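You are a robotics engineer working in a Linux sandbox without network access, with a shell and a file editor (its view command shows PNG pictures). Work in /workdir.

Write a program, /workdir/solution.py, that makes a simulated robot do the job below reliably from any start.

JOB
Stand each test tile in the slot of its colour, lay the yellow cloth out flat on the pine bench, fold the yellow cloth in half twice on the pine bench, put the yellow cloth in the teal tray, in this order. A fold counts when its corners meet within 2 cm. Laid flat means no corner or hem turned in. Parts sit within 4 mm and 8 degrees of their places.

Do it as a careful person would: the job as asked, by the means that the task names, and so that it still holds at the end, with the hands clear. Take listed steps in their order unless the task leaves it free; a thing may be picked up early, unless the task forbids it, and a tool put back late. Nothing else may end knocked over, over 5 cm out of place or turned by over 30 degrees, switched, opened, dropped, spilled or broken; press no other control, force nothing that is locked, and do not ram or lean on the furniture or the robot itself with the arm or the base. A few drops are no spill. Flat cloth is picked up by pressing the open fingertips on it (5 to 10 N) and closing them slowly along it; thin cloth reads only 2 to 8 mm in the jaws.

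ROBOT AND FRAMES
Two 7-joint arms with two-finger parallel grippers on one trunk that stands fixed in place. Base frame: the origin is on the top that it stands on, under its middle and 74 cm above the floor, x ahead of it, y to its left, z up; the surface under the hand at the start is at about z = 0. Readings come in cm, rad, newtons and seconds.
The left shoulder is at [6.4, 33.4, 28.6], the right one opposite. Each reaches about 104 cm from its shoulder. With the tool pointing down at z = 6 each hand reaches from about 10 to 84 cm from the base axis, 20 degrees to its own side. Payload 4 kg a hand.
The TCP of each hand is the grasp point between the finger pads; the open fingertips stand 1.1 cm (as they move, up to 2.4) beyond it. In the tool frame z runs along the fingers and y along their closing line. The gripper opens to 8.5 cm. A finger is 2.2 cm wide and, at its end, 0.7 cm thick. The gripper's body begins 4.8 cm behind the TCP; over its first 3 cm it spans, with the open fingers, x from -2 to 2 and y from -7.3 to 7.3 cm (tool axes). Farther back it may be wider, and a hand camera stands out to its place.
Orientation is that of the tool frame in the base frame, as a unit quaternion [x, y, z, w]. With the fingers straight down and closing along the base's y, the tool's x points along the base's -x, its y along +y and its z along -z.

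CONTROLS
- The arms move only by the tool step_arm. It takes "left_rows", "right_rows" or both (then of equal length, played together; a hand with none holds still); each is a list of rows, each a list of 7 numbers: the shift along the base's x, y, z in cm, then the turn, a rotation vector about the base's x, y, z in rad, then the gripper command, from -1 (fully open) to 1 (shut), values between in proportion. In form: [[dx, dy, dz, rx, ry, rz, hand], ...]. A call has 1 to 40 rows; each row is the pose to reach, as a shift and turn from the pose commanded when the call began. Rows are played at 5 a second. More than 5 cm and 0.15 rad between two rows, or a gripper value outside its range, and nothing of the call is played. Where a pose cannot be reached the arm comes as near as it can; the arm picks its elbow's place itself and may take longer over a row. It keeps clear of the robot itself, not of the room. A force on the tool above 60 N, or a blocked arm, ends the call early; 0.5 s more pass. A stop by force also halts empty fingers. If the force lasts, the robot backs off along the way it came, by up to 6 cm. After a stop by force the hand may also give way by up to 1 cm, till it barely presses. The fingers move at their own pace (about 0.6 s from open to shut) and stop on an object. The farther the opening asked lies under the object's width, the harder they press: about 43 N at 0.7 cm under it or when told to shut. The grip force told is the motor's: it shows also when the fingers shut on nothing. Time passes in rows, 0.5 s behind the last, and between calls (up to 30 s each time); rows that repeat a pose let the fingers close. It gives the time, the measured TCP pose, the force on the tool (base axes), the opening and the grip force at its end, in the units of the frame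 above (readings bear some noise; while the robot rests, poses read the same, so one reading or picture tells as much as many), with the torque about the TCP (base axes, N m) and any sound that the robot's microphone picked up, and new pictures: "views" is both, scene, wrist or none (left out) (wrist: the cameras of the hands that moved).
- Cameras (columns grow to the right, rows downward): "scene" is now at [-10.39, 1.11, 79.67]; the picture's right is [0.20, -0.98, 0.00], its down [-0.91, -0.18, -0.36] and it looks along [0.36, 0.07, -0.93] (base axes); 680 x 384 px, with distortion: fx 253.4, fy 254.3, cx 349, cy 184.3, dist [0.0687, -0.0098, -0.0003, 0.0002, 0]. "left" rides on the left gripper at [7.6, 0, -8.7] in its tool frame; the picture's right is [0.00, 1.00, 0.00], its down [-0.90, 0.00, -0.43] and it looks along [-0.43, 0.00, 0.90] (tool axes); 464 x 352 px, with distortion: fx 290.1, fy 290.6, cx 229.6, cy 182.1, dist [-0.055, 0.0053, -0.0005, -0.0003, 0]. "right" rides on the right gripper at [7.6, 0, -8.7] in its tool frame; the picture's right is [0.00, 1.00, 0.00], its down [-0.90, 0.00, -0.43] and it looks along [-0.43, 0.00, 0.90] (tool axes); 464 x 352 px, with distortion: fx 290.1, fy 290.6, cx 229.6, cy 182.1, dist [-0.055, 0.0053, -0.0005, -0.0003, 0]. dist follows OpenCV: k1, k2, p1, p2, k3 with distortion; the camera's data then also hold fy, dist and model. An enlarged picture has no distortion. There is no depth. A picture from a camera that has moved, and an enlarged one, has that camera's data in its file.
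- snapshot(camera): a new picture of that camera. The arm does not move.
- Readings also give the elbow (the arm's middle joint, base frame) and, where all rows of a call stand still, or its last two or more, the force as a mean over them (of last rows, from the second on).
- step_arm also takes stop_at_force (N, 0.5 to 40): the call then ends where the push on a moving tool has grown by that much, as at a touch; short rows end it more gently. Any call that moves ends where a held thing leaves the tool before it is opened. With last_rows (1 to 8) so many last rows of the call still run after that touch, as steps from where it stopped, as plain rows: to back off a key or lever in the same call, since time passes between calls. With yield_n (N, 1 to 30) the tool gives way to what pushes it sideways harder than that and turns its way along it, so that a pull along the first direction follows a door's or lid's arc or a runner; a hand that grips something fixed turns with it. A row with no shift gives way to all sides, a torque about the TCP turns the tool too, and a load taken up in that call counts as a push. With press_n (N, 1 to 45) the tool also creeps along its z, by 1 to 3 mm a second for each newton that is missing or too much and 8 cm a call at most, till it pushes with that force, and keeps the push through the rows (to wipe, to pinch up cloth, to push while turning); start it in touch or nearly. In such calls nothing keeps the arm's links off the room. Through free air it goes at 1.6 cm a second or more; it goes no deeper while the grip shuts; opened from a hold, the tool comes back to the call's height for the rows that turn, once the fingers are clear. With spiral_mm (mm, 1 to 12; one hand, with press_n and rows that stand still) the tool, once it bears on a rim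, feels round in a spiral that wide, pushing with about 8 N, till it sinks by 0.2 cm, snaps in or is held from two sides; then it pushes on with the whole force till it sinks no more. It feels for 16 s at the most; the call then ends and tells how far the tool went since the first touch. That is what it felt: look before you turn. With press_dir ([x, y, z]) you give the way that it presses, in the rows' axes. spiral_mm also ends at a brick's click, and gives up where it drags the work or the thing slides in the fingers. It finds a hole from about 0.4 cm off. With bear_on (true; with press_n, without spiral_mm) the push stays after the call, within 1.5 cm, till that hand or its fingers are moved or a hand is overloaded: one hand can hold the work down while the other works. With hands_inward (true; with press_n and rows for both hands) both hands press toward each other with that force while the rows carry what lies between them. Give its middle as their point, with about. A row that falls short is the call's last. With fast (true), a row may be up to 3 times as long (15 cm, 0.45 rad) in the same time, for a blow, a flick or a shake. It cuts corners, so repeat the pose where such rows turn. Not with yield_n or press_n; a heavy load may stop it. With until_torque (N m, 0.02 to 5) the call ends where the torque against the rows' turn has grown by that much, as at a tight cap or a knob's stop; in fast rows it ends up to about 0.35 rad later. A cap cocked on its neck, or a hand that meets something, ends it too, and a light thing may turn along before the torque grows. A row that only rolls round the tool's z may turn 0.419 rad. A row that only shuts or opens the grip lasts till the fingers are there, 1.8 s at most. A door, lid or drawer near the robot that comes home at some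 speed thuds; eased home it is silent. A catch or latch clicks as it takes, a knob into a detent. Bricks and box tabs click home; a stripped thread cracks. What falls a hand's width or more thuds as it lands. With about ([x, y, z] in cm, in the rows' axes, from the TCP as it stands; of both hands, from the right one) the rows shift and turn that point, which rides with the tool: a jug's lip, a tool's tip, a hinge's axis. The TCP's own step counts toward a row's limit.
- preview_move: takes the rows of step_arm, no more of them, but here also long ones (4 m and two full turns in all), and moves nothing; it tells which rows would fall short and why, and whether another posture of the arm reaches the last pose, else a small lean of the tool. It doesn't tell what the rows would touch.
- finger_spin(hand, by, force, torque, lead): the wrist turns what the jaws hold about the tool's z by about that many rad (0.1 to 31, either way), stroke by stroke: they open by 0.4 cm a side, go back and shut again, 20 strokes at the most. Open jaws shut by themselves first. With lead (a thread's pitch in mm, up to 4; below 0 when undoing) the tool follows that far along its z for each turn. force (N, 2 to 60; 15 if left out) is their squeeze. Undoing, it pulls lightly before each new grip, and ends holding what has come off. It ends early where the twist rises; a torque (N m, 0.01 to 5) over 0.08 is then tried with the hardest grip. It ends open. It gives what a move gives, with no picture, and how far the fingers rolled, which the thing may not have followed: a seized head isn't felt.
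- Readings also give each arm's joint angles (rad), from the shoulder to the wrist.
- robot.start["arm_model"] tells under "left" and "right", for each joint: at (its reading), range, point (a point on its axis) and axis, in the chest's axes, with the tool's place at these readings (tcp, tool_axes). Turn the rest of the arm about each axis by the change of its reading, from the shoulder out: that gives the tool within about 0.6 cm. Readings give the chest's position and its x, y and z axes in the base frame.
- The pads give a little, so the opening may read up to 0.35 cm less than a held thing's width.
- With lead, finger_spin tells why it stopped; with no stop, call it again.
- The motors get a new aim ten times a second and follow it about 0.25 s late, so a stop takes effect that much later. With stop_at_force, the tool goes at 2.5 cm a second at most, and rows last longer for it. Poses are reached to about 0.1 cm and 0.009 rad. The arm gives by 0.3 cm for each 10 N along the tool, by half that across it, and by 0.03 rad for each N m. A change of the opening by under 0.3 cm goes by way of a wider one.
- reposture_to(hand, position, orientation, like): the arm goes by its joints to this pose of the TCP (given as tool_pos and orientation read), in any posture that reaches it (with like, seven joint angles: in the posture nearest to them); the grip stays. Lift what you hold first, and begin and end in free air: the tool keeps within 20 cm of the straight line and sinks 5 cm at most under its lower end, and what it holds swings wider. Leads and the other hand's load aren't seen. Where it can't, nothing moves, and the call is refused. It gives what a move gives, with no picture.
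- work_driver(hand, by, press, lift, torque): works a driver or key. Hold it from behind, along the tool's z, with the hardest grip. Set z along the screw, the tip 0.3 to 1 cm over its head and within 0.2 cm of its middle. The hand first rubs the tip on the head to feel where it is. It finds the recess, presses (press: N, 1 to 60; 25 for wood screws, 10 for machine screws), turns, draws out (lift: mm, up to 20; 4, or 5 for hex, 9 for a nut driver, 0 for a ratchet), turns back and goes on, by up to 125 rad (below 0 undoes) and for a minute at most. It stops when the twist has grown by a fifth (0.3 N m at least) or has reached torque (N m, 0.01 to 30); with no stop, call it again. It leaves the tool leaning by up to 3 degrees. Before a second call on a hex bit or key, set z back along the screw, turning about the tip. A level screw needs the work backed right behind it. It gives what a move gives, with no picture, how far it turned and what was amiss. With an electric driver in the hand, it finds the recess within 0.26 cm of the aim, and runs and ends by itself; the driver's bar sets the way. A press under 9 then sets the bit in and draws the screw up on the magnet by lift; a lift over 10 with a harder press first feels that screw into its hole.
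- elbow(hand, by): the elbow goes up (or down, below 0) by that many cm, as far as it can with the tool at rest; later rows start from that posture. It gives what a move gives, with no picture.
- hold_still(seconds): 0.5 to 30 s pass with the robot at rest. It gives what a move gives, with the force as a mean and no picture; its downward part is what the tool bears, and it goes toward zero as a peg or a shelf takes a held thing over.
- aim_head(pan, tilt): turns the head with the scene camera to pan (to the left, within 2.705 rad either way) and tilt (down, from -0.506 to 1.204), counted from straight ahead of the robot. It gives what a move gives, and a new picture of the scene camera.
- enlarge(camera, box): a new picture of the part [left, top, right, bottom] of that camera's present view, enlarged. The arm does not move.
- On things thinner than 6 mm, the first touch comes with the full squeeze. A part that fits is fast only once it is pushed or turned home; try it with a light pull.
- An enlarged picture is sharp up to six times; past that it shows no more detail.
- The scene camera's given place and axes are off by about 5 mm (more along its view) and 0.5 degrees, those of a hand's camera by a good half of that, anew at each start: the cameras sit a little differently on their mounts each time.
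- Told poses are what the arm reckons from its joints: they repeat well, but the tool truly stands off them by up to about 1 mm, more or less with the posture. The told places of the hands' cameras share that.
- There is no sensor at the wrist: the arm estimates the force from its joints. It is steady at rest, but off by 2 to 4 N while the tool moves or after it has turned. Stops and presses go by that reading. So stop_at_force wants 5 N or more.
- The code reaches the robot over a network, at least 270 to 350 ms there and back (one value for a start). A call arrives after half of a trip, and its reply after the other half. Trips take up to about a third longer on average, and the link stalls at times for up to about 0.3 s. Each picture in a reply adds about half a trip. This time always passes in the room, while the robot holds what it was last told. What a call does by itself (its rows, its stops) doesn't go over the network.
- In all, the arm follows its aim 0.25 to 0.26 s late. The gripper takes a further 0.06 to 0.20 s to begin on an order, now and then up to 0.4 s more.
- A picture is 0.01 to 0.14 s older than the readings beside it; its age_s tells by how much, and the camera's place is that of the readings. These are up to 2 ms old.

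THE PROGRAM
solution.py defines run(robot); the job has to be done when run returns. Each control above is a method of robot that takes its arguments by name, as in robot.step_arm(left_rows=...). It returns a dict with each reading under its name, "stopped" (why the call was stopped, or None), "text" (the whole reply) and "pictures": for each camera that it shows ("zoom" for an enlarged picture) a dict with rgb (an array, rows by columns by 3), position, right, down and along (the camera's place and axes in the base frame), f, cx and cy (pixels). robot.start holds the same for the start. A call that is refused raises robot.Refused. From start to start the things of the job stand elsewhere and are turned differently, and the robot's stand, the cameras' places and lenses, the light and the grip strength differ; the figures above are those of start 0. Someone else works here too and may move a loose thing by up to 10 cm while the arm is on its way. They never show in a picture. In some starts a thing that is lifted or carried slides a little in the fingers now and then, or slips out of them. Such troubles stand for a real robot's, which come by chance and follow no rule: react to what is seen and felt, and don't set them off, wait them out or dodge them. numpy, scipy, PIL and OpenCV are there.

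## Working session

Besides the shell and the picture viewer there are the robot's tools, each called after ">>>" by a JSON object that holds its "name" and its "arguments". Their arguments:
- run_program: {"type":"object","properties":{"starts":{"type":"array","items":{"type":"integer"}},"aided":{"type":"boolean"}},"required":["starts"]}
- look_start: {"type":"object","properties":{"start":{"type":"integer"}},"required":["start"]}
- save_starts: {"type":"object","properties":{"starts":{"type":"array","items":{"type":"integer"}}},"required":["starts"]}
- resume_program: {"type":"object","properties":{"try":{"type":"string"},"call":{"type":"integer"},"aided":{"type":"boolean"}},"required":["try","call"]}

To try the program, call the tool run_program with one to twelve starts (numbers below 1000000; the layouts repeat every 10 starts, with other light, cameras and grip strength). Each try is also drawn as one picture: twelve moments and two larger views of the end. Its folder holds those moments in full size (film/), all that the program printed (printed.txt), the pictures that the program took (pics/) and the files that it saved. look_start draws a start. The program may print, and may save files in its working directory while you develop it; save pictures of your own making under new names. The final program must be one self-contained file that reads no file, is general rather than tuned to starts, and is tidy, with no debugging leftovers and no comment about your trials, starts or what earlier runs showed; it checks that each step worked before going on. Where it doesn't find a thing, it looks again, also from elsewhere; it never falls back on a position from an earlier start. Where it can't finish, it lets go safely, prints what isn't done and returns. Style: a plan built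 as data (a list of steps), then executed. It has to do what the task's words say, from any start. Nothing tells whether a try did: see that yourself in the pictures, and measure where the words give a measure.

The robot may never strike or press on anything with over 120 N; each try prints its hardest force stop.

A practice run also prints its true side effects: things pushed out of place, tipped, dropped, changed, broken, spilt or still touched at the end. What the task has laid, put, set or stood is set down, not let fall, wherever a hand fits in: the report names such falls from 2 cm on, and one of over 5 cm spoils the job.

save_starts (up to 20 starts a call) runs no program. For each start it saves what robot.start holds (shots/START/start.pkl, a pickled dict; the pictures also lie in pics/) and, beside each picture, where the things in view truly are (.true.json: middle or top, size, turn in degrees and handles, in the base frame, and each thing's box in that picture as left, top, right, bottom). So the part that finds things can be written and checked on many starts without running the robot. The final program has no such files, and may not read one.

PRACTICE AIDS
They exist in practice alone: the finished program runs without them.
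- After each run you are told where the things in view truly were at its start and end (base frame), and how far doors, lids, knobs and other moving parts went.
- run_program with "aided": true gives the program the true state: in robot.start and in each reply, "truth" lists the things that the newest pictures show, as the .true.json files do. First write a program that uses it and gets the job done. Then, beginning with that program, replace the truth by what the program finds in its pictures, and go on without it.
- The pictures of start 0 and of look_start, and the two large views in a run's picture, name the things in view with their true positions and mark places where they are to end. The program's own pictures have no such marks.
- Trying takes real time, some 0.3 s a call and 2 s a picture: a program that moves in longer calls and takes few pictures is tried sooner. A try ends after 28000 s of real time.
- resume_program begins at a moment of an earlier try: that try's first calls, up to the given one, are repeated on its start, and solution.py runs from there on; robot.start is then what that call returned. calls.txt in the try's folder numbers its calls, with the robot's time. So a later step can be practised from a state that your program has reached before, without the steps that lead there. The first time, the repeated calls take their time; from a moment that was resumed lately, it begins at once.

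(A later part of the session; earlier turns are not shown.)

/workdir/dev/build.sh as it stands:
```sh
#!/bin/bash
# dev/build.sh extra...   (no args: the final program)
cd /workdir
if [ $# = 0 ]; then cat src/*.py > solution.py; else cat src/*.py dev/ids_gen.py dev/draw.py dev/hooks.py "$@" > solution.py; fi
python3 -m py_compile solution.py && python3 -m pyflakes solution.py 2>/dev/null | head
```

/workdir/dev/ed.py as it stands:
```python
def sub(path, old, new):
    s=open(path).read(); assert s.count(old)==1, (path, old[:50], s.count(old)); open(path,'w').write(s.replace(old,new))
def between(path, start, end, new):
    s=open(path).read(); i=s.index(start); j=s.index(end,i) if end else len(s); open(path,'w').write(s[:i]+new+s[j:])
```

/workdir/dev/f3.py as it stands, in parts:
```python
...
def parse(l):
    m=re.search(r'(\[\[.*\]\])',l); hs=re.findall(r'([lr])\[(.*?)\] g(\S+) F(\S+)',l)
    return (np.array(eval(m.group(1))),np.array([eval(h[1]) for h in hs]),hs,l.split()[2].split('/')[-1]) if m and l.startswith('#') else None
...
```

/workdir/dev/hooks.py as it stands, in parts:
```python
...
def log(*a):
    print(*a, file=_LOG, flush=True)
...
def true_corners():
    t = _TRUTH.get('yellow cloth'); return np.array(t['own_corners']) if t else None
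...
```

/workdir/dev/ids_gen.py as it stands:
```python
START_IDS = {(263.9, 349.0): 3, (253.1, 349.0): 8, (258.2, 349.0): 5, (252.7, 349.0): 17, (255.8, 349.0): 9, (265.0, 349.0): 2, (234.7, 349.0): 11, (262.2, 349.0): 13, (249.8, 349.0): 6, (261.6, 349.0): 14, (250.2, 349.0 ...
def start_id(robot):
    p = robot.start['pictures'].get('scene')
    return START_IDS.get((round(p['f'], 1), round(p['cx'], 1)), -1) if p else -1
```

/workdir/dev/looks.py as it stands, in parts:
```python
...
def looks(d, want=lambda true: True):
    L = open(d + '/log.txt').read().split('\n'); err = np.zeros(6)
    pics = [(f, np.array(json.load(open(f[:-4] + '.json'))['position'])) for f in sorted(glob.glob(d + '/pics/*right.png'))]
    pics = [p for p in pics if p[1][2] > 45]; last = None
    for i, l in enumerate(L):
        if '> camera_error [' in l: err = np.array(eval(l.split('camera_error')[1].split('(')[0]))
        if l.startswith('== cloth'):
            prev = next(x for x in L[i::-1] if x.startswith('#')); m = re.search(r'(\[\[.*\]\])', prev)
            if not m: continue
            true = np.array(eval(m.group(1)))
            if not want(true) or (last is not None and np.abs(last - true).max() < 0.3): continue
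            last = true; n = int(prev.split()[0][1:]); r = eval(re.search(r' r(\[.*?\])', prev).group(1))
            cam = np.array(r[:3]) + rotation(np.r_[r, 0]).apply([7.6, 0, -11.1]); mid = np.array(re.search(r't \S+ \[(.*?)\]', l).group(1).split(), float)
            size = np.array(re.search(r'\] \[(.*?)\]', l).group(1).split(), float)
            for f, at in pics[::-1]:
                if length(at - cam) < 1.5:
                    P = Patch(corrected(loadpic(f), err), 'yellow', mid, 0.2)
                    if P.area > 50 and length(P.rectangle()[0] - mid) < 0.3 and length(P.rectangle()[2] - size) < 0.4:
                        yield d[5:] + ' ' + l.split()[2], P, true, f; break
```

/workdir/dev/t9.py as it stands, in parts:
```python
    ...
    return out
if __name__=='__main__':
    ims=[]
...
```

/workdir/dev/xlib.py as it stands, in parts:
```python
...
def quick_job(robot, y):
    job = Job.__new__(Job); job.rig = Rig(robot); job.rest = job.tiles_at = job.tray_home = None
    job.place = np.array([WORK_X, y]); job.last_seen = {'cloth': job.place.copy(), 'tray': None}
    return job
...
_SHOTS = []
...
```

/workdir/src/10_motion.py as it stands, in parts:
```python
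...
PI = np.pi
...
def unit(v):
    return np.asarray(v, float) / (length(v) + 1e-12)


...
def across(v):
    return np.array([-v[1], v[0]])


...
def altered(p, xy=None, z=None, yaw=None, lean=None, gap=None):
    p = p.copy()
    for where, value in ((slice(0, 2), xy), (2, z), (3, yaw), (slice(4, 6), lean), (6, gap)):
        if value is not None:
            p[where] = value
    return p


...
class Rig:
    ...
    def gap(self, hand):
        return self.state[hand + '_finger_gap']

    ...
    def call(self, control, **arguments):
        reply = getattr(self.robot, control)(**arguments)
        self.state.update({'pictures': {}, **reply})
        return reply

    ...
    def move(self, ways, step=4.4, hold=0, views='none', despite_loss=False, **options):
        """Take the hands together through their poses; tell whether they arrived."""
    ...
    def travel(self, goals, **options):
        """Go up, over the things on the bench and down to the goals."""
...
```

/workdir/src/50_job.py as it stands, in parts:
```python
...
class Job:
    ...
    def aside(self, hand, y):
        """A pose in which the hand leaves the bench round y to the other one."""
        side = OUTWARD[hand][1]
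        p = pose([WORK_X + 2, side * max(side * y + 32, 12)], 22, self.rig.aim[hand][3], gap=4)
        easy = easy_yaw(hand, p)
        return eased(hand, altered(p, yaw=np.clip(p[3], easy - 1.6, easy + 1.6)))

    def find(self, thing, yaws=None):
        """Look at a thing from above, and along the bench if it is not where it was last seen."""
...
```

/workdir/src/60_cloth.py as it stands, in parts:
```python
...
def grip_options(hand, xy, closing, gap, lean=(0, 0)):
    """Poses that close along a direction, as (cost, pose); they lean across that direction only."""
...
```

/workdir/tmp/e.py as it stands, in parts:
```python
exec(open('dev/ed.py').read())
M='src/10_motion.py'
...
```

```bash
cd /workdir; cat > dev/f4.py <<'E'
# stages of every fold: python3 dev/f4.py fold1|fold2 runs...
import re,sys,numpy as np
np.set_printoptions(suppress=True)
def parse(l):
    m=re.search(r'(\[\[.*\]\])',l); hs=re.findall(r'([lr])\[(.*?)\] g(\S+) F(\S+)',l)
    return (np.array(eval(m.group(1))),np.array([eval(h[1]) for h in hs]),hs,l.split()[2].split('/')[-1],'STOP' in l) if m and l.startswith('#') and len(hs)==2 else None
def folds(f, which):
    L=open(f+'/log.txt').read().split('\n'); res=[i for i,l in enumerate(L) if l.startswith('RES') and 'FAILED' not in l]
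    for a,b in zip(res,res[1:]):
        if L[b].startswith('RES '+which):
            P=[p for p in map(parse,L[a:b]) if p]; pins=[i for i,p in enumerate(P) if p[3]=='pinch']
            if len(pins)<3 or P[-2][3]=='unpinch': continue
            P=P[pins[-3]:]; out=[]
            for c,H,hs,w,stop in P:
                if w!='look': side=H[0,:2]-H[1,:2]; span=np.linalg.norm(side); side/=span; ax=np.array([side[1],-side[0]]); O=H[1,:2]
                out.append((w,np.c_[(c[:,:2]-O)@ax,(c[:,:2]-O)@side,c[:,2]],[float(h[2]) for h in hs],H[1,2],[h[3] for h in hs],stop,span))
            c=out[0][1]; o=np.argsort(-c[:,0])
            yield f[5:],L[b],out,o
if __name__=='__main__':
    for name,line,out,o in folds_all if 0 else [x for f in sys.argv[2:] for x in folds(f,sys.argv[1])]:
        c=out[0][1]
        if sys.argv[1]=='fold1': o=np.r_[sorted(o[:2],key=lambda k:c[k,1]),sorted(o[2:],key=lambda k:c[k,1])]
        else: o=np.r_[sorted(o[:2],key=lambda k:-c[k,2]),sorted(o[2:],key=lambda k:c[k,2])]
        print('##',name,line[4:32],'span %.1f'%out[0][6])
        for w,c,g,z,F,stop,_ in out: print('  ',w[:4],'%.2f/%.2f'%tuple(g),'z%.1f'%z,'F'+'/'.join(F),str(c[o].round(1).tolist()).replace(' ',''),'STOP'*stop)
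E
python3 dev/f4.py fold1 runs/036_start1[2468] runs/036_start2[12]
```

```text
## 036_start12 fold1 223.0 top-bottom R,L [ span 23.2
   pinc 4.56/4.50 z0.3 F4/2 [[13.6,-2.6,0.3],[14.1,25.0,0.1],[-12.8,-1.6,1.1],[-13.5,25.0,0.1]] 
   pinc 0.28/0.25 z0.1 F12/11 [[11.7,-2.5,0.4],[11.8,25.3,0.1],[-11.4,-2.3,0.7],[-11.7,25.2,0.1]] 
   pinc 0.19/0.25 z1.9 F3/1 [[11.4,-2.5,0.4],[11.8,25.1,0.1],[-11.5,-2.0,0.8],[-11.9,25.2,0.1]] 
   carr 0.19/0.25 z15.0 F2/1 [[0.6,-2.1,3.2],[1.4,25.3,3.0],[-0.9,-2.1,3.2],[-0.1,25.0,2.8]] 
   carr 0.19/0.25 z1.0 F5/1 [[-11.4,-2.1,0.1],[-10.5,25.4,0.1],[-11.8,-2.1,0.9],[-12.0,25.2,0.1]] 
   rele 4.50/4.53 z6.1 F3/0 [[-13.9,-2.2,0.1],[-13.1,25.3,0.1],[-14.3,-2.2,0.8],[-14.7,25.1,0.1]] 
   look 3.97/8.53 z41.1 F3/1 [[-13.9,-2.2,0.1],[-13.1,25.3,0.1],[-14.3,-2.2,0.8],[-14.7,25.1,0.1]] 
## 036_start14 fold1 333.2 top-bottom R,L [ span 23.1
   pinc 4.49/4.49 z0.3 F2/0 [[14.5,-2.1,0.5],[14.1,25.2,0.7],[-13.2,-1.7,0.3],[-13.4,24.9,0.1]] 
   pinc 0.31/0.55 z0.1 F11/11 [[12.5,-2.2,0.5],[11.8,25.1,0.7],[-11.4,-1.8,0.2],[-11.6,25.5,0.1]] 
   pinc 0.20/0.20 z1.9 F0/-2 [[11.8,-2.1,0.5],[11.6,24.9,0.7],[-11.8,-1.6,0.2],[-11.9,25.3,0.1]] 
   carr 0.20/0.20 z15.1 F1/0 [[1.9,-2.4,3.3],[0.8,24.5,3.3],[-0.6,-1.9,2.8],[-1.9,25.4,3.0]] 
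   carr 0.20/0.20 z1.0 F4/2 [[-9.7,-3.3,0.1],[-10.8,24.2,0.1],[-11.8,-2.4,0.4],[-12.0,25.0,0.1]] 
   rele 4.49/4.49 z6.0 F0/0 [[-12.2,-3.3,0.1],[-13.4,24.0,0.1],[-14.4,-2.4,0.3],[-14.6,24.7,0.1]] 
   look 3.98/8.50 z41.1 F1/0 [[-12.2,-3.3,0.1],[-13.4,24.0,0.1],[-14.4,-2.4,0.3],[-14.6,24.7,0.1]] 
## 036_start14 fold1 522.1 top-bottom R,L [ span 23.4
   pinc 4.49/4.49 z0.3 F-1/-2 [[14.1,-2.2,0.3],[14.0,25.3,0.1],[-13.2,-2.0,0.1],[-13.6,24.8,0.1]] 
   pinc 0.20/0.20 z0.1 F8/9 [[11.6,-2.7,0.1],[12.0,24.9,0.1],[-11.4,-2.6,0.1],[-11.8,24.9,0.1]] 
   pinc 0.20/0.20 z1.9 F-2/-2 [[11.5,-2.6,0.1],[11.7,24.7,0.1],[-11.2,-2.6,0.1],[-12.0,24.9,0.1]] 
   carr 0.20/0.20 z15.0 F-0/-1 [[0.8,-2.7,3.9],[0.3,24.3,3.0],[-0.2,-0.9,3.4],[-1.6,25.5,3.2]] 
   carr 0.20/0.20 z1.1 F1/-0 [[-8.7,-3.3,0.1],[-11.1,24.1,0.2],[-11.5,-2.4,0.1],[-12.1,25.3,0.3]] 
   rele 4.52/4.49 z6.0 F-1/-0 [[-11.1,-3.2,0.1],[-13.9,24.2,0.2],[-14.0,-2.1,0.1],[-14.8,25.2,0.3]] 
   look 4.06/8.50 z41.2 F-1/0 [[-11.1,-3.2,0.1],[-13.9,24.2,0.2],[-14.0,-2.1,0.1],[-14.8,25.2,0.3]] 
## 036_start14 fold1 829.8 top-bottom R,L [ span 23.0
   pinc 4.49/4.49 z0.4 F0/-1 [[13.7,-2.4,-0.3],[13.5,25.0,0.1],[-13.1,-2.2,0.1],[-13.6,23.9,0.3]] 
   pinc 0.20/0.20 z0.1 F9/8 [[11.8,-2.6,0.1],[11.7,24.9,0.1],[-11.0,-2.9,0.1],[-11.6,23.8,0.3]] 
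   pinc 0.20/0.20 z1.8 F-1/-0 [[11.7,-2.6,0.1],[11.6,24.9,0.1],[-11.3,-2.8,0.1],[-11.5,23.9,0.2]] 
   carr 0.20/0.20 z15.1 F0/0 [[0.4,-2.8,3.4],[-0.8,24.6,3.2],[0.5,-2.9,3.9],[-2.1,23.4,3.3]] 
   carr 0.20/0.20 z0.9 F2/1 [[-10.9,-2.8,0.1],[-11.3,24.9,0.2],[-11.5,-2.8,0.1],[-12.0,24.2,0.6]] 
   rele 4.49/4.49 z6.0 F-1/0 [[-13.6,-2.8,0.1],[-13.9,24.8,0.3],[-14.1,-2.7,0.1],[-14.6,24.1,0.5]] 
## 036_start16 fold1 317.2 top-bottom R,L [ span 23.0
   pinc 4.48/4.52 z0.4 F-0/-1 [[13.8,-2.5,0.3],[14.0,25.0,0.1],[-13.1,-1.3,0.5],[-13.4,24.6,0.1]] 
   pinc 0.20/0.20 z0.1 F8/8 [[11.7,-2.5,0.2],[11.9,25.1,0.1],[-11.4,-1.4,0.3],[-11.5,24.5,0.1]] 
   pinc 0.20/0.20 z2.0 F-1/-0 [[11.7,-2.5,0.2],[11.6,25.0,0.1],[-11.3,-1.4,0.4],[-11.6,24.5,0.1]] 
   carr 0.20/0.20 z14.9 F-1/-0 [[0.9,-2.1,2.9],[-0.6,25.1,3.1],[0.5,-1.3,3.1],[-0.8,24.6,3.0]] 
   carr 0.20/0.20 z1.1 F-1/2 [[-11.0,-2.6,0.1],[-11.3,25.1,0.1],[-11.8,-1.6,0.8],[-12.0,24.5,0.1]] 
   rele 4.56/4.52 z6.1 F-1/2 [[-13.6,-2.7,0.1],[-13.8,25.0,0.1],[-14.3,-1.8,0.7],[-14.5,24.4,0.1]] 
   look 4.04/8.48 z41.2 F-2/-1 [[-13.6,-2.7,0.1],[-13.8,25.0,0.1],[-14.3,-1.8,0.7],[-14.5,24.4,0.1]] 
## 036_start18 fold1 219.0 top-bottom R,L [ span 22.9
   pinc 4.48/4.51 z0.5 F3/-0 [[13.7,-1.6,0.8],[14.2,24.7,0.1],[-13.2,-1.9,0.3],[-13.3,25.1,0.1]] 
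   pinc 0.35/0.51 z0.3 F11/11 [[11.8,-2.2,0.9],[11.9,25.0,0.1],[-11.5,-2.5,0.2],[-11.4,24.8,0.1]] 
   pinc 0.19/0.19 z2.0 F2/-3 [[11.2,-2.3,0.9],[11.9,24.8,0.1],[-11.6,-2.4,0.3],[-11.6,24.6,0.1]] 
   carr 0.19/0.19 z15.1 F1/-1 [[0.3,-1.6,3.4],[1.1,25.0,3.0],[-1.0,-2.0,2.9],[-0.5,24.7,3.1]] 
   carr 0.19/0.19 z1.1 F3/4 [[-11.0,-2.2,0.1],[-10.7,25.2,0.1],[-12.2,-2.2,0.2],[-11.9,24.8,0.2]] 
   rele 4.56/4.51 z6.0 F0/-2 [[-13.4,-2.3,0.1],[-13.4,25.1,0.2],[-14.5,-2.2,0.2],[-14.6,24.6,0.2]] 
   look 4.03/8.51 z41.2 F1/1 [[-13.4,-2.3,0.1],[-13.4,25.1,0.2],[-14.5,-2.2,0.2],[-14.6,24.6,0.2]] 
## 036_start21 fold1 378.0 top-bottom R,L [ span 23.1
   pinc 4.50/4.56 z0.4 F0/0 [[13.6,-2.0,0.1],[13.9,25.1,0.1],[-13.1,-1.9,0.1],[-13.0,24.7,1.0]] 
   pinc 0.25/0.31 z0.2 F10/10 [[11.6,-2.1,0.1],[11.7,25.2,0.1],[-11.3,-2.6,0.1],[-11.2,24.5,1.1]] 
   pinc 0.25/0.19 z2.0 F-1/-2 [[11.2,-2.1,0.1],[11.7,24.9,0.1],[-11.4,-2.1,0.1],[-11.3,24.7,1.0]] 
   carr 0.25/0.19 z15.0 F-2/1 [[0.9,-1.9,3.4],[-0.5,25.0,3.1],[0.6,-1.9,3.2],[-1.6,24.8,3.4]] 
   carr 0.25/0.19 z1.1 F-1/2 [[-10.7,-2.2,0.1],[-11.3,24.8,0.3],[-11.7,-2.2,0.2],[-11.6,24.7,1.3]] 
   rele 4.50/4.53 z6.1 F-2/-0 [[-13.2,-2.3,0.1],[-13.8,24.7,0.3],[-14.2,-2.3,0.2],[-14.2,24.6,1.3]] 
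   look 4.00/8.53 z41.1 F-2/-1 [[-13.2,-2.3,0.1],[-13.8,24.7,0.3],[-14.2,-2.3,0.2],[-14.2,24.6,1.3]] 
## 036_start22 fold1 239.1 top-bottom R,L [ span 23.0
   pinc 4.48/4.48 z0.3 F3/1 [[14.1,-1.9,0.0],[13.4,25.4,0.3],[-12.8,-2.4,0.1],[-13.4,24.1,0.5]] 
   pinc 0.20/0.20 z0.1 F11/12 [[12.1,-2.1,0.1],[11.7,25.5,0.4],[-11.3,-2.6,0.1],[-11.3,24.9,0.6]] 
   pinc 0.20/0.20 z1.8 F0/-1 [[11.7,-2.1,0.1],[11.6,25.3,0.4],[-11.2,-2.4,0.1],[-11.0,25.1,0.7]] 
   carr 0.20/0.20 z15.1 F-1/-0 [[-0.7,-2.0,3.0],[0.6,25.0,3.2],[-0.7,-1.9,3.1],[-0.5,25.3,3.9]] 
   carr 0.20/0.20 z1.0 F4/1 [[-11.7,-1.6,0.2],[-9.5,25.7,0.1],[-12.0,-2.1,0.3],[-11.0,25.3,0.7]] 
   rele 4.48/4.48 z6.0 F-0/-1 [[-14.1,-1.7,0.1],[-12.0,25.7,0.1],[-14.4,-2.2,0.2],[-13.7,25.2,0.6]] 
   look 4.04/8.52 z41.2 F1/1 [[-14.1,-1.7,0.1],[-12.0,25.7,0.1],[-14.4,-2.2,0.2],[-13.7,25.2,0.6]] 
```

```bash
cd /workdir; python3 - <<'E'
exec(open('dev/ed.py').read())
sub('dev/f4.py',"""        else: o=np.r_[sorted(o[:2],key=lambda k:-c[k,2]),sorted(o[2:],key=lambda k:c[k,2])]
""","""        else:
            L=open('runs/'+name+'/log.txt').read().split('\\n'); k=L.index(line); c1=np.array(eval(re.search(r'(\\[\\[.*\\]\\])',[l for l in L[:k] if l.startswith('#') and '[[' in l][-1]).group(1)))
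            ro=np.array(eval(line.split('TO ')[1])); rel=np.c_[c1[:,:2]-c1[:,:2].mean(0),c1[:,2]]; o=np.array([np.linalg.norm(rel-r,axis=1).argmin() for r in ro])
""")
sub('dev/f4.py',"for w,c,g,z,F,stop,_ in out: print(","for w,c,g,z,F,stop,_ in out[:-1]: print(")
E
python3 dev/f4.py fold2 runs/036_start*
```

```text
## 036_start12 fold2 261.9 spread 1.3 BO BI span 10.0
   pinc 4.96/4.96 z0.3 F4/2 [[13.9,-2.5,0.9],[14.0,-2.0,0.1],[-13.5,-0.5,0.1],[-13.3,-2.0,0.1]] 
   pinc 0.25/0.87 z0.3 F13/13 [[12.1,-2.1,0.9],[12.1,-1.9,0.1],[-11.5,-1.7,0.1],[-11.2,-3.0,0.1]] 
   pinc 0.25/0.37 z2.0 F3/0 [[11.6,-2.3,0.6],[11.8,-2.0,0.1],[-9.8,-2.3,0.1],[-9.3,-3.7,0.2]] 
   carr 0.25/0.31 z14.8 F3/-0 [[0.0,-2.0,3.0],[-1.2,-1.9,2.5],[-1.2,-1.7,2.7],[-1.5,-2.7,3.8]] 
   carr 0.25/0.40 z1.3 F2/9 [[-10.3,-2.9,0.1],[-11.4,-2.1,0.2],[-11.3,-2.2,0.3],[-10.7,-3.2,0.4]] 
   rele 4.56/4.53 z6.1 F4/0 [[-12.9,-2.7,0.1],[-14.0,-2.0,0.1],[-14.0,-2.0,0.2],[-13.3,-3.0,0.3]] 
## 036_start13 fold2 380.0 spread 2.4 BO BI span 9.9
   pinc 4.95/5.03 z0.4 F-0/4 [[13.9,-2.3,0.1],[14.6,-1.6,0.1],[-12.9,-1.3,0.1],[-13.3,-2.3,0.1]] 
   pinc 0.35/0.31 z0.2 F13/14 [[11.1,-3.1,0.1],[12.0,-2.9,0.1],[-11.2,-2.5,0.1],[-11.5,-3.2,0.1]] 
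   pinc 0.31/0.27 z2.1 F-0/6 [[10.9,-3.4,0.1],[11.7,-3.2,0.1],[-11.7,-1.9,0.1],[-11.9,-2.6,0.1]] 
   carr 0.23/0.27 z14.8 F-2/4 [[0.3,-2.6,3.2],[-1.7,-2.4,2.3],[-1.6,-1.6,2.6],[-4.2,-3.4,4.1]] 
   carr 0.23/0.39 z1.1 F-0/3 [[-10.7,-2.4,0.1],[-12.4,-1.7,0.1],[-12.5,-1.6,0.1],[-12.1,-3.1,0.1]] 
   rele 4.52/4.49 z6.0 F-1/1 [[-13.6,-2.1,0.1],[-15.5,-1.3,0.1],[-15.8,-1.0,0.1],[-15.5,-2.5,0.1]] 
## 036_start13 fold2 684.6 spread 10.5 BO B span 9.6
   pinc 4.95/5.03 z0.3 F4/3 [[13.8,-2.5,0.3],[14.4,-1.7,0.2],[-13.0,-2.4,0.3],[-11.4,-2.0,1.9]] 
   pinc 0.62/0.27 z0.2 F13/13 [[11.6,-2.6,0.3],[12.3,-2.0,0.2],[-11.2,-2.6,0.2],[-9.0,-2.2,1.9]] 
   pinc 0.35/0.23 z2.0 F2/3 [[11.3,-2.6,0.3],[12.4,-2.0,0.3],[-11.1,-2.8,0.2],[-8.8,-2.4,1.8]] 
   carr 0.35/0.23 z14.8 F3/0 [[0.1,-2.2,3.1],[3.2,6.5,0.1],[2.2,4.3,0.1],[-3.7,-1.3,5.2]] 
   carr 0.47/0.23 z1.1 F6/0 [[-10.9,-2.3,0.3],[-12.3,7.3,0.1],[-14.3,4.0,0.1],[-10.5,-0.7,1.7]] 
   rele 4.49/4.52 z6.1 F2/1 [[-13.3,-2.4,0.3],[-14.8,7.9,0.1],[-18.5,4.1,0.1],[-13.0,-0.8,1.7]] 
## 036_start14 fold2 374.9 spread 12.6 BO B span 9.7
   pinc 4.99/4.99 z0.3 F0/-0 [[13.6,-2.5,0.3],[14.6,-0.4,0.1],[-12.7,-1.0,0.1],[-13.4,-2.2,0.1]] 
   pinc 0.82/0.55 z0.1 F10/10 [[11.7,-2.6,0.3],[13.4,-0.0,0.1],[-11.9,-0.5,0.1],[-11.8,-2.3,0.1]] 
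   pinc 0.23/0.20 z2.0 F-1/-1 [[11.2,-2.2,0.3],[12.9,0.6,0.1],[-11.5,0.4,0.1],[-11.6,-1.4,0.1]] 
   carr 0.23/0.20 z14.8 F0/0 [[0.9,-1.8,3.0],[0.5,10.2,0.1],[-1.4,6.2,1.0],[-1.6,-1.9,3.6]] 
   carr 0.23/0.20 z1.0 F5/0 [[-8.2,-2.5,0.1],[-8.3,9.6,0.1],[-12.6,8.0,0.1],[-11.8,-1.1,0.1]] 
   rele 4.49/4.49 z6.0 F1/-1 [[-10.7,-3.1,0.1],[-12.0,9.4,0.1],[-16.3,7.0,0.1],[-14.5,-2.0,0.1]] 
## 036_start14 fold2 566.4 spread 8.6 BO BI span 9.8
   pinc 5.07/5.03 z0.3 F-0/-0 [[14.2,-2.3,0.1],[15.4,0.5,0.1],[-12.1,-1.1,0.1],[-13.2,-2.2,0.3]] 
   pinc 0.23/0.55 z0.1 F8/8 [[12.1,-1.9,0.1],[14.0,1.6,0.1],[-10.3,-1.1,0.1],[-11.4,-2.5,0.3]] 
   pinc 0.23/0.20 z1.9 F0/-2 [[12.0,-1.4,0.1],[13.8,2.2,0.1],[-10.7,-0.8,0.1],[-11.8,-2.3,0.3]] 
   carr 0.23/0.20 z14.9 F-2/1 [[1.3,-2.6,2.6],[0.4,3.8,0.1],[-1.1,3.6,0.8],[-1.1,-3.0,3.5]] 
   carr 0.23/0.20 z1.0 F-1/1 [[-10.0,-4.0,0.2],[-14.2,3.6,0.2],[-14.1,3.6,1.2],[-11.6,-3.5,0.9]] 
   rele 4.52/4.49 z6.0 F-1/-1 [[-12.8,-3.9,0.3],[-16.8,3.7,0.2],[-16.8,3.6,1.2],[-14.8,-3.3,0.1]] 
## 036_start15 fold2 457.9 spread 7.8 BO BI span 9.7
   pinc 5.04/5.04 z0.3 F2/1 [[13.5,-2.2,0.2],[14.1,-1.2,0.3],[-13.0,-1.9,0.1],[-10.6,-3.5,0.1]] 
   pinc 0.48/0.48 z0.2 F11/9 [[12.1,-1.8,0.3],[12.2,-1.5,0.3],[-9.2,-5.4,0.1],[-7.2,-4.7,0.2]] 
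   pinc 0.20/0.28 z1.9 F0/0 [[10.8,-2.8,0.1],[11.8,-1.7,0.3],[-9.4,-5.4,0.1],[-7.3,-4.6,0.2]] 
   carr 0.20/0.28 z14.9 F-0/1 [[1.8,-4.3,5.7],[0.5,-0.2,1.8],[-0.4,-4.7,4.4],[-0.5,-4.5,7.8]] 
   carr 0.20/0.28 z1.1 F4/2 [[-6.1,-5.0,0.2],[-12.1,0.1,0.1],[-9.6,-5.2,0.1],[-7.3,-4.6,0.2]] 
   rele 4.48/4.48 z6.0 F0/-1 [[-8.5,-5.0,0.2],[-14.5,0.1,0.1],[-12.2,-5.2,0.1],[-10.0,-4.7,0.2]] 
## 036_start16 fold2 351.2 spread 2.8 BO BI span 9.7
   pinc 4.96/5.04 z0.2 F-1/-1 [[13.5,-2.8,0.7],[14.5,-2.1,0.1],[-13.2,-1.7,0.1],[-12.7,-2.4,0.1]] 
   pinc 0.64/0.44 z0.2 F10/9 [[11.0,-3.2,0.5],[12.0,-2.6,0.1],[-11.2,-2.4,0.1],[-10.3,-3.0,0.1]] 
   pinc 0.24/0.40 z2.0 F-1/-1 [[10.5,-3.0,0.7],[11.5,-2.5,0.1],[-11.4,-2.7,0.1],[-9.8,-3.6,0.1]] 
   carr 0.24/0.36 z14.9 F-0/-1 [[-0.1,-2.6,3.3],[-0.8,-2.4,2.7],[-1.5,-2.4,2.8],[-0.5,-3.7,5.3]] 
   carr 0.28/0.44 z1.0 F6/3 [[-10.7,-2.5,0.1],[-11.8,-1.8,0.1],[-12.1,-2.5,0.1],[-10.0,-3.8,0.1]] 
   rele 4.52/4.52 z6.0 F-1/0 [[-13.2,-2.6,0.1],[-14.4,-1.8,0.1],[-14.6,-2.4,0.1],[-12.5,-3.9,0.1]] 
## 036_start18 fold2 261.5 spread 9.1 BO BI span 9.8
   pinc 4.99/5.04 z0.2 F1/-1 [[13.8,-2.7,0.2],[13.9,-1.6,0.1],[-13.5,-0.9,0.2],[-13.1,-2.0,0.2]] 
   pinc 0.19/0.45 z0.2 F11/11 [[11.7,-2.8,0.1],[12.0,-2.0,0.1],[-11.7,-2.2,0.2],[-11.2,-2.6,0.2]] 
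   pinc 0.19/0.19 z1.9 F-0/-4 [[11.5,-2.4,0.8],[12.8,-1.3,0.1],[-12.4,-1.6,0.2],[-11.7,-2.0,0.2]] 
   carr 0.19/0.19 z14.9 F1/-2 [[0.8,-1.7,3.1],[1.4,3.9,0.1],[0.9,3.2,0.1],[-0.8,-2.0,3.7]] 
   carr 0.19/0.19 z1.0 F4/2 [[-8.6,-4.2,0.1],[-11.9,3.0,0.1],[-14.9,2.5,0.1],[-11.4,-2.2,0.1]] 
   rele 4.51/4.56 z6.0 F2/-1 [[-11.2,-4.2,0.1],[-14.6,2.9,0.1],[-17.7,2.2,0.1],[-14.1,-2.3,0.1]] 
## 036_start19 fold2 289.4 spread 3.0 BO BI span 10.0
   pinc 4.97/5.01 z0.3 F-1/-4 [[14.1,-2.5,0.2],[13.9,-2.3,0.1],[-13.4,-1.5,0.1],[-13.4,-2.3,0.3]] 
   pinc 0.23/0.36 z0.2 F8/9 [[11.9,-2.7,0.2],[11.8,-2.6,0.1],[-12.0,-1.0,0.1],[-11.7,-1.6,0.2]] 
   pinc 0.23/0.36 z1.9 F-2/-4 [[11.8,-2.5,0.2],[11.7,-2.3,0.1],[-11.8,-0.8,0.1],[-11.5,-1.3,0.2]] 
   carr 0.23/0.36 z14.9 F-1/-1 [[0.9,-2.6,2.7],[0.8,-1.8,2.6],[-1.0,0.9,2.8],[-1.6,0.0,4.1]] 
   carr 0.23/0.36 z1.0 F-1/-0 [[-10.9,-3.1,0.1],[-11.5,-2.8,0.1],[-12.1,-0.2,0.3],[-11.8,-0.9,0.7]] 
   rele 4.52/4.52 z5.9 F-2/-2 [[-13.5,-2.9,0.1],[-14.1,-2.6,0.1],[-14.8,-0.2,0.2],[-14.4,-0.9,0.7]] 
## 036_start19 fold2 675.5 spread 3.6 BO BI span 9.9
   pinc 4.97/4.97 z0.3 F1/-2 [[13.5,-2.4,1.7],[14.2,-2.2,0.1],[-13.0,-1.6,0.2],[-13.6,-2.2,0.2]] 
   pinc 0.33/0.33 z0.2 F10/11 [[11.2,-2.4,1.7],[11.8,-2.8,0.1],[-11.3,-2.2,0.1],[-11.9,-2.6,0.2]] 
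   pinc 0.33/0.33 z1.9 F-0/-4 [[10.8,-2.2,1.7],[11.6,-2.6,0.1],[-11.5,-2.1,0.2],[-12.0,-2.3,0.3]] 
   carr 0.33/0.33 z14.8 F0/-1 [[1.6,-1.4,3.1],[-0.5,-2.5,2.7],[-2.2,-2.4,3.4],[-2.1,-3.0,3.1]] 
   carr 0.20/0.40 z1.0 F3/3 [[-9.3,-0.5,0.1],[-11.4,-2.2,0.2],[-12.0,-2.1,0.3],[-12.3,-2.4,0.4]] 
   rele 4.56/4.56 z6.0 F0/-2 [[-12.0,-0.3,0.1],[-14.3,-1.8,0.3],[-14.8,-1.7,0.4],[-15.2,-2.0,0.4]] 
## 036_start20 fold2 429.4 spread 3.4 BO BI span 9.8
   pinc 5.03/5.03 z0.3 F-1/1 [[13.8,-2.5,0.2],[13.5,-1.6,0.2],[-13.2,-1.2,0.1],[-13.4,-2.0,0.3]] 
   pinc 0.23/0.51 z0.2 F12/9 [[11.5,-2.7,0.2],[11.3,-2.1,0.2],[-11.6,-1.3,0.1],[-11.7,-1.8,0.1]] 
   pinc 0.23/0.51 z2.0 F-2/-1 [[11.2,-3.2,0.2],[11.2,-2.5,0.2],[-11.7,-0.6,0.1],[-11.8,-1.1,0.1]] 
   carr 0.23/0.47 z14.7 F-3/-1 [[1.3,-3.0,3.1],[-0.3,-2.7,3.0],[-1.0,0.2,2.4],[-1.1,-1.2,3.9]] 
   carr 0.23/0.51 z1.1 F0/1 [[-10.4,-3.3,0.2],[-11.1,-2.8,0.1],[-12.0,-0.3,0.2],[-11.4,-1.7,0.6]] 
   rele 4.49/4.52 z6.0 F-2/-1 [[-12.9,-3.3,0.2],[-13.7,-2.8,0.1],[-14.5,-0.3,0.2],[-14.2,-1.6,0.5]] 
## 036_start20 fold2 641.1 spread 2.9 BO BI span 9.4
   pinc 5.03/4.99 z0.2 F-2/2 [[14.2,-2.4,0.3],[13.1,-2.9,0.2],[-14.2,-1.9,0.1],[-12.6,-2.0,0.6]] 
   pinc 0.59/0.27 z0.2 F12/11 [[11.8,-2.8,0.3],[11.2,-3.2,0.2],[-11.8,-2.8,0.1],[-9.8,-3.0,0.6]] 
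   pinc 0.23/0.27 z2.1 F-5/1 [[11.5,-3.1,0.4],[11.0,-3.4,0.2],[-11.7,-2.7,0.1],[-9.5,-3.0,0.7]] 
   carr 0.23/0.27 z14.8 F-4/1 [[0.3,-2.9,3.0],[0.1,-2.6,2.6],[-1.0,-2.9,2.7],[-1.8,-4.1,5.9]] 
   carr 0.23/0.31 z1.1 F2/6 [[-10.5,-3.0,0.1],[-11.6,-2.4,0.1],[-11.9,-3.1,0.1],[-9.4,-4.1,0.7]] 
   rele 4.49/4.52 z6.0 F-1/-1 [[-13.1,-2.8,0.1],[-14.2,-2.4,0.1],[-14.5,-3.1,0.1],[-11.9,-4.0,0.7]] 
## 036_start21 fold2 420.1 spread 2.3 BO BI span 9.6
   pinc 4.99/4.99 z0.3 F-1/0 [[13.8,-2.2,0.2],[13.7,-1.2,0.1],[-13.2,-1.7,0.3],[-13.2,-2.1,1.3]] 
   pinc 0.25/0.31 z0.2 F10/8 [[11.8,-3.0,0.2],[11.9,-2.1,0.1],[-11.6,-2.5,0.4],[-11.3,-2.4,1.3]] 
   pinc 0.25/0.31 z2.1 F-1/-1 [[11.4,-3.0,0.1],[11.6,-2.1,0.1],[-11.4,-2.2,0.3],[-11.3,-2.2,1.3]] 
   carr 0.25/0.31 z14.9 F-0/-1 [[0.1,-1.4,3.1],[-0.7,-1.4,2.6],[-1.5,-1.8,3.0],[-2.3,-1.2,3.7]] 
   carr 0.25/0.40 z1.1 F2/6 [[-10.4,-2.8,0.1],[-11.7,-1.4,0.1],[-11.8,-2.0,0.5],[-11.7,-1.5,1.4]] 
   rele 4.56/4.53 z5.9 F0/1 [[-12.9,-2.8,0.1],[-14.2,-1.6,0.1],[-14.4,-2.2,0.5],[-14.3,-1.6,1.4]] 
## 036_start22 fold2 277.1 spread 3.0 BO BI span 9.5
   pinc 4.92/4.96 z0.3 F2/-0 [[14.1,-1.8,0.2],[13.6,-1.7,0.1],[-13.6,-0.1,0.1],[-13.0,-1.7,0.7]] 
   pinc 0.24/0.56 z0.2 F12/10 [[12.0,-2.2,0.3],[11.6,-2.1,0.2],[-12.1,0.6,0.1],[-11.9,-1.2,0.5]] 
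   pinc 0.20/0.56 z2.0 F1/-1 [[11.9,-1.6,0.3],[11.4,-1.5,0.2],[-12.0,0.5,0.1],[-12.0,-1.1,0.6]] 
   carr 0.20/0.52 z14.8 F2/0 [[1.7,-2.1,2.5],[0.4,-1.0,2.5],[-0.4,0.9,2.3],[-5.0,-0.0,4.6]] 
   carr 0.20/0.56 z1.1 F8/1 [[-11.2,-2.6,0.1],[-11.7,-1.5,0.1],[-12.4,0.2,0.2],[-11.5,-2.1,0.1]] 
   rele 4.52/4.52 z6.0 F1/2 [[-13.7,-2.7,0.1],[-14.2,-1.5,0.1],[-14.9,0.1,0.2],[-13.9,-2.2,0.1]] 
## 036_start23 fold2 257.9 spread 10.0 BO B span 9.8
   pinc 5.04/4.96 z0.3 F0/1 [[12.9,-2.9,0.4],[13.8,-2.4,0.3],[-13.5,-1.7,0.1],[-13.4,-2.1,0.1]] 
   pinc 0.28/0.39 z0.2 F12/10 [[10.9,-2.7,0.3],[11.8,-2.3,0.3],[-11.5,-1.6,0.1],[-11.1,-1.4,0.2]] 
   pinc 0.25/0.20 z2.0 F-2/0 [[10.9,-2.4,0.4],[11.9,-2.0,0.3],[-11.4,-1.1,0.1],[-11.1,-1.0,0.2]] 
   carr 0.25/0.20 z14.8 F-0/2 [[1.0,-2.3,3.5],[-1.1,1.8,0.3],[-4.0,4.9,0.1],[-3.3,0.1,3.8]] 
   carr 0.31/0.20 z1.0 F5/2 [[-10.7,-2.3,0.1],[-14.3,2.1,0.1],[-15.7,6.2,0.8],[-11.8,-0.2,0.4]] 
   rele 4.51/4.48 z5.9 F-0/0 [[-13.3,-2.1,0.1],[-17.0,2.3,0.1],[-18.6,6.4,0.7],[-14.6,0.2,0.3]] 
## 036_start23 fold2 724.4 spread 2.4 BO BI span 9.7
   pinc 4.96/5.01 z0.3 F2/-0 [[13.5,-2.9,0.1],[14.2,-2.2,0.1],[-13.3,-1.3,0.1],[-13.3,-2.1,0.1]] 
   pinc 0.48/0.53 z0.2 F11/11 [[10.6,-2.7,0.1],[12.6,-2.4,0.1],[-11.2,-2.8,0.1],[-10.6,-3.5,0.1]] 
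   pinc 0.20/0.28 z2.0 F-0/-2 [[9.6,-3.3,0.1],[11.6,-3.1,0.1],[-11.2,-2.7,0.1],[-9.8,-3.9,0.1]] 
   carr 0.20/0.28 z14.8 F1/-0 [[0.3,-2.5,3.4],[0.2,-3.1,3.1],[-1.1,-2.8,4.2],[-2.2,-4.1,5.1]] 
   carr 0.20/0.28 z1.1 F3/3 [[-10.8,-3.0,0.2],[-11.4,-3.1,0.3],[-11.6,-2.3,0.3],[-9.6,-4.2,0.1]] 
   rele 4.48/4.48 z6.1 F0/0 [[-13.4,-2.9,0.2],[-13.9,-2.9,0.3],[-14.2,-2.2,0.3],[-12.4,-3.8,0.1]] 
```

```bash
cd /workdir
cat > dev/x2.py <<'E'
def zoom(job, hand, name, box=(140, 120, 320, 280)):
    r = job.rig.call('enlarge', camera=hand, box=list(box)); im = cv2.resize(r['pictures']['zoom']['rgb'], (315, 280), interpolation=cv2.INTER_AREA)
    cv2.putText(im, hand[0] + ' ' + name, (3, 14), 0, 0.5, (255, 255, 255), 1); _SHOTS.append(im); n = 6
    rows = [np.hstack((_SHOTS[i:i + n] + [_SHOTS[0] * 0] * n)[:n]) for i in range(0, len(_SHOTS), n)]
    cv2.imwrite('shots.png', np.vstack(rows)[..., ::-1])
def run(robot):
    job = quick_job(robot, -26); rig = job.rig; job.last_seen['cloth'] = np.array([35, -26.]); job.tray_home = np.array([45.7, -33.]); job.last_seen['tray'] = np.array([45.7, -57])
    cloth = job.find('cloth'); c = true_corners()[:, :2]; m = c.mean(0)
    far = c[np.argsort(-c[:, 0])[:2]]; far = far[np.argsort(far[:, 1])]; right = c[np.argsort(c[:, 1])[:2]]; right = right[np.argsort(right[:, 0])]
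    for name, (a, b), along, variant in (('A', far, 2.0, 0), ('B', far, 25, 1), ('C', right, 2.0, 2)):
        t = unit(b - a); out = across(t) * np.sign(across(t) @ (a - m)); hem = a + t * along
        grip = min(grip_options('right', hem - out * 0.8, out, 3.4), key=lambda o: o[0] + abs(o[1][3] - PI / 2 - .5))[1]; grip = altered(grip, lean=(0, 0))
        # outer face at u, inner face at -2.5
        def st(u, z, lean=0.0, inner=-2.5): return altered(grip, hem + out * (u + inner) / 2, z, lean=-out * lean, gap=u - inner)
        rig.travel({'right': st(0.9, 4), 'left': job.aside('left', -10)})
        rig.move({'right': st(0.9, -0.15)}, step=1.5, hold=1); zoom(job, 'right', name + ' down F%.0f' % rig.state['right_wrist_force'][2])
        if variant == 0: legs = [[st(.5, -.15), st(.1, -.15), st(-.2, -.15), st(-.5, -.1)], [st(-.8, .15), st(-1.1, .5), st(-1.4, .85)], [st(-1.8, 1.0), st(-1.8, 1.0), st(-1.8, .6), st(-1.8, .25)], [st(-2.1, .25), st(-2.5, .25), st(-2.5, .25)]]
        if variant == 1:
            def rot(u, lean): return st(u, -0.15 + (u + 2.5) / 2 * np.sin(lean) + 0.7 * np.sin(lean), lean)
            legs = [[st(.5, -.15), st(.1, -.15), st(-.2, -.15)], [rot(-.35, .1), rot(-.5, .2), rot(-.65, .3)], [st(-1.1, 1.0, .3), st(-1.5, 1.1, .2), st(-1.8, 1.1, .1), st(-1.8, .7), st(-1.8, .25)], [st(-2.1, .25), st(-2.5, .25), st(-2.5, .25)]]
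        if variant == 2: legs = [[st(.4, -.15), st(0, -.15, inner=-2.7), st(-.3, -.15, inner=-3)], [st(-.8, .2, inner=-3.5), st(-1.3, .6, inner=-4), st(-1.8, 1.0, inner=-4)], [st(-2.3, 1.3, inner=-4), st(-3, 1.4, inner=-4), st(-3.3, 1.2, inner=-4), st(-3.3, .3, inner=-4)], [st(-3.6, .25, inner=-4), st(-4, .25, inner=-4), st(-4, .25, inner=-4)]]
        for k, leg in enumerate(legs):
            rig.move({'right': leg}, despite_loss=True); zoom(job, 'right', '%s %d' % (name, k)); log('OFF', name, k, rig.gap('right'), true_corners().tolist())
        rig.move({'right': altered(rig.aim['right'], z=3.5)}, step=1.5, despite_loss=True); zoom(job, 'right', name + ' up %.2f' % rig.gap('right')); log('OFF', name, 'up', rig.gap('right'), true_corners().tolist())
        rig.move({'right': [st(-2.5, 0.6), st(1.5, 0.5), st(1.5, 0.5), st(1.5, 6)]}, step=1.5, despite_loss=True); c2 = true_corners(); log('OFF', name, 'end', c2.tolist())
E
dev/build.sh dev/xlib.py dev/x2.py
```

```text
(no output)
```

>>> {"name": "resume_program", "arguments": {"try": "019_start4", "call": 52, "aided": true}}

```text
start 4: the program ran to its end; ended at 246 s after 44 calls; force stops 0; side effects: none; picture: runs/037_start4/film.png
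truly, at the start (base frame, cm): curing rest middle [37.9, -75.8, 2.3], turned 92.0 degrees; green test tile middle [35.6, -88.8, 3.9], turned 92.0 degrees; red test tile middle [46.8, -88.4, 3.9], turned 92.0 degrees; cream test tile middle [30.0, -89.1, 3.9], turned 92.0 degrees; blue test tile middle [41.2, -88.6, 3.9], turned 92.0 degrees; yellow cloth middle [23.9, -29.1, 1.7], its own corners [[25.1, -27.3, 1.4], [36.3, -29.6, 1.0], [19.9, -35.1, 0.1], [12.4, -24.5, 0.1]], 28% lying open; pine bench top [17.0, -39.2, 0.0], turned -90.0 degrees; linen tray top [45.7, -33.0, 0.4], turned 88.0 degrees; curing leaflet middle [5.8, -74.9, 13.3], turned 104.0 degrees; blue work shorts middle [40.1, 1.9, 3.4], its own corners (two of the hem, then the upper outer ends) [[44.7, 0.9, 0.1], [43.8, 13.8, 0.1], [33.4, 13.7, 0.6], [30.8, -1.1, 0.2]], the middle of its top edge [38.1, 9.5, 0.1], 18% lying open; curing board middle [38.1, -81.7, 0.5], turned 92.0 degrees
truly, at the end (base frame, cm): curing rest middle [37.9, -75.8, 2.3], turned 92.0 degrees; green test tile middle [35.6, -88.8, 3.9], turned 92.0 degrees; red test tile middle [46.8, -88.4, 3.9], turned 92.0 degrees; blue test tile middle [41.2, -88.6, 3.9], turned 92.0 degrees; yellow cloth middle [35.2, -25.1, 0.2], its own corners [[47.8, -13.6, 1.9], [49.0, -36.8, 0.1], [22.1, -38.9, 0.2], [23.6, -13.5, 0.1]], 92% lying open; pine bench top [17.0, -39.2, 0.0], turned -90.0 degrees; blue work shorts middle [40.1, 1.9, 3.4], its own corners (two of the hem, then the upper outer ends) [[44.7, 0.9, 0.1], [43.8, 13.8, 0.1], [33.4, 13.7, 0.6], [30.8, -1.1, 0.2]], the middle of its top edge [38.1, 9.5, 0.1], 18% lying open; teal tray middle [45.7, -57.0, 1.3], turned 89.0 degrees; folded blue shorts middle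 [33.9, 44.5, 2.4], turned 91.0 degrees; folded blue shorts middle [34.7, 44.8, 0.8], turned 89.0 degrees; curing leaflet middle [5.8, -74.9, 13.3], turned 104.0 degrees
```

```bash
cd /workdir; grep OFF runs/037_start4/log.txt | sed 's/, /,/g'
```

```text
OFF A 0 2.0 [[47.0,-11.8,0.1],[48.1,-38.8,0.1],[21.4,-39.5,0.2],[22.1,-14.1,0.1]]
OFF A 1 1.04 [[47.1,-11.8,0.1],[48.0,-38.6,0.2],[21.4,-39.4,0.2],[22.1,-14.1,0.1]]
OFF A 2 0.64 [[47.1,-11.8,0.1],[48.0,-38.6,0.2],[21.4,-39.4,0.2],[22.1,-14.1,0.1]]
OFF A 3 0.0 [[47.1,-11.8,0.1],[48.0,-38.6,0.2],[21.4,-39.4,0.2],[22.1,-14.1,0.1]]
OFF A up 0.0 [[47.1,-11.8,0.1],[48.0,-38.6,0.2],[21.4,-39.4,0.2],[22.1,-14.1,0.1]]
OFF A end [[47.1,-11.8,0.1],[48.0,-38.6,0.2],[21.4,-39.4,0.2],[22.1,-14.1,0.1]]
OFF B 0 2.36 [[47.1,-11.9,0.1],[48.1,-38.6,0.2],[21.4,-39.4,0.2],[22.2,-14.1,0.1]]
OFF B 1 2.04 [[47.1,-12.3,0.0],[48.9,-37.0,0.2],[22.0,-39.0,0.2],[22.9,-13.8,0.1]]
OFF B 2 0.72 [[46.4,-13.0,0.1],[49.0,-36.8,0.2],[22.1,-38.9,0.2],[23.7,-13.6,0.1]]
OFF B 3 0.0 [[46.4,-13.1,0.1],[49.0,-36.8,0.2],[22.1,-38.9,0.2],[23.7,-13.6,0.1]]
OFF B up 0.0 [[46.9,-13.6,1.9],[49.0,-36.8,0.2],[22.1,-38.9,0.2],[23.6,-13.5,0.1]]
OFF B end [[47.8,-13.6,1.9],[49.0,-36.8,0.1],[22.1,-38.9,0.2],[23.6,-13.5,0.1]]
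OFF C 0 3.28 [[47.8,-13.6,1.9],[49.0,-36.8,0.1],[22.1,-38.9,0.2],[23.6,-13.5,0.1]]
OFF C 1 2.68 [[47.8,-13.6,1.9],[49.0,-36.8,0.1],[22.1,-38.9,0.2],[23.6,-13.5,0.1]]
OFF C 2 2.08 [[47.8,-13.6,1.9],[49.0,-36.8,0.1],[22.1,-38.9,0.2],[23.6,-13.5,0.1]]
OFF C 3 0.56 [[47.8,-13.6,1.9],[49.0,-36.8,0.1],[22.1,-38.9,0.2],[23.6,-13.5,0.1]]
OFF C up 0.0 [[47.8,-13.6,1.9],[49.0,-36.8,0.1],[22.1,-38.9,0.2],[23.6,-13.5,0.1]]
OFF C end [[47.8,-13.6,1.9],[49.0,-36.8,0.1],[22.1,-38.9,0.2],[23.6,-13.5,0.1]]
```

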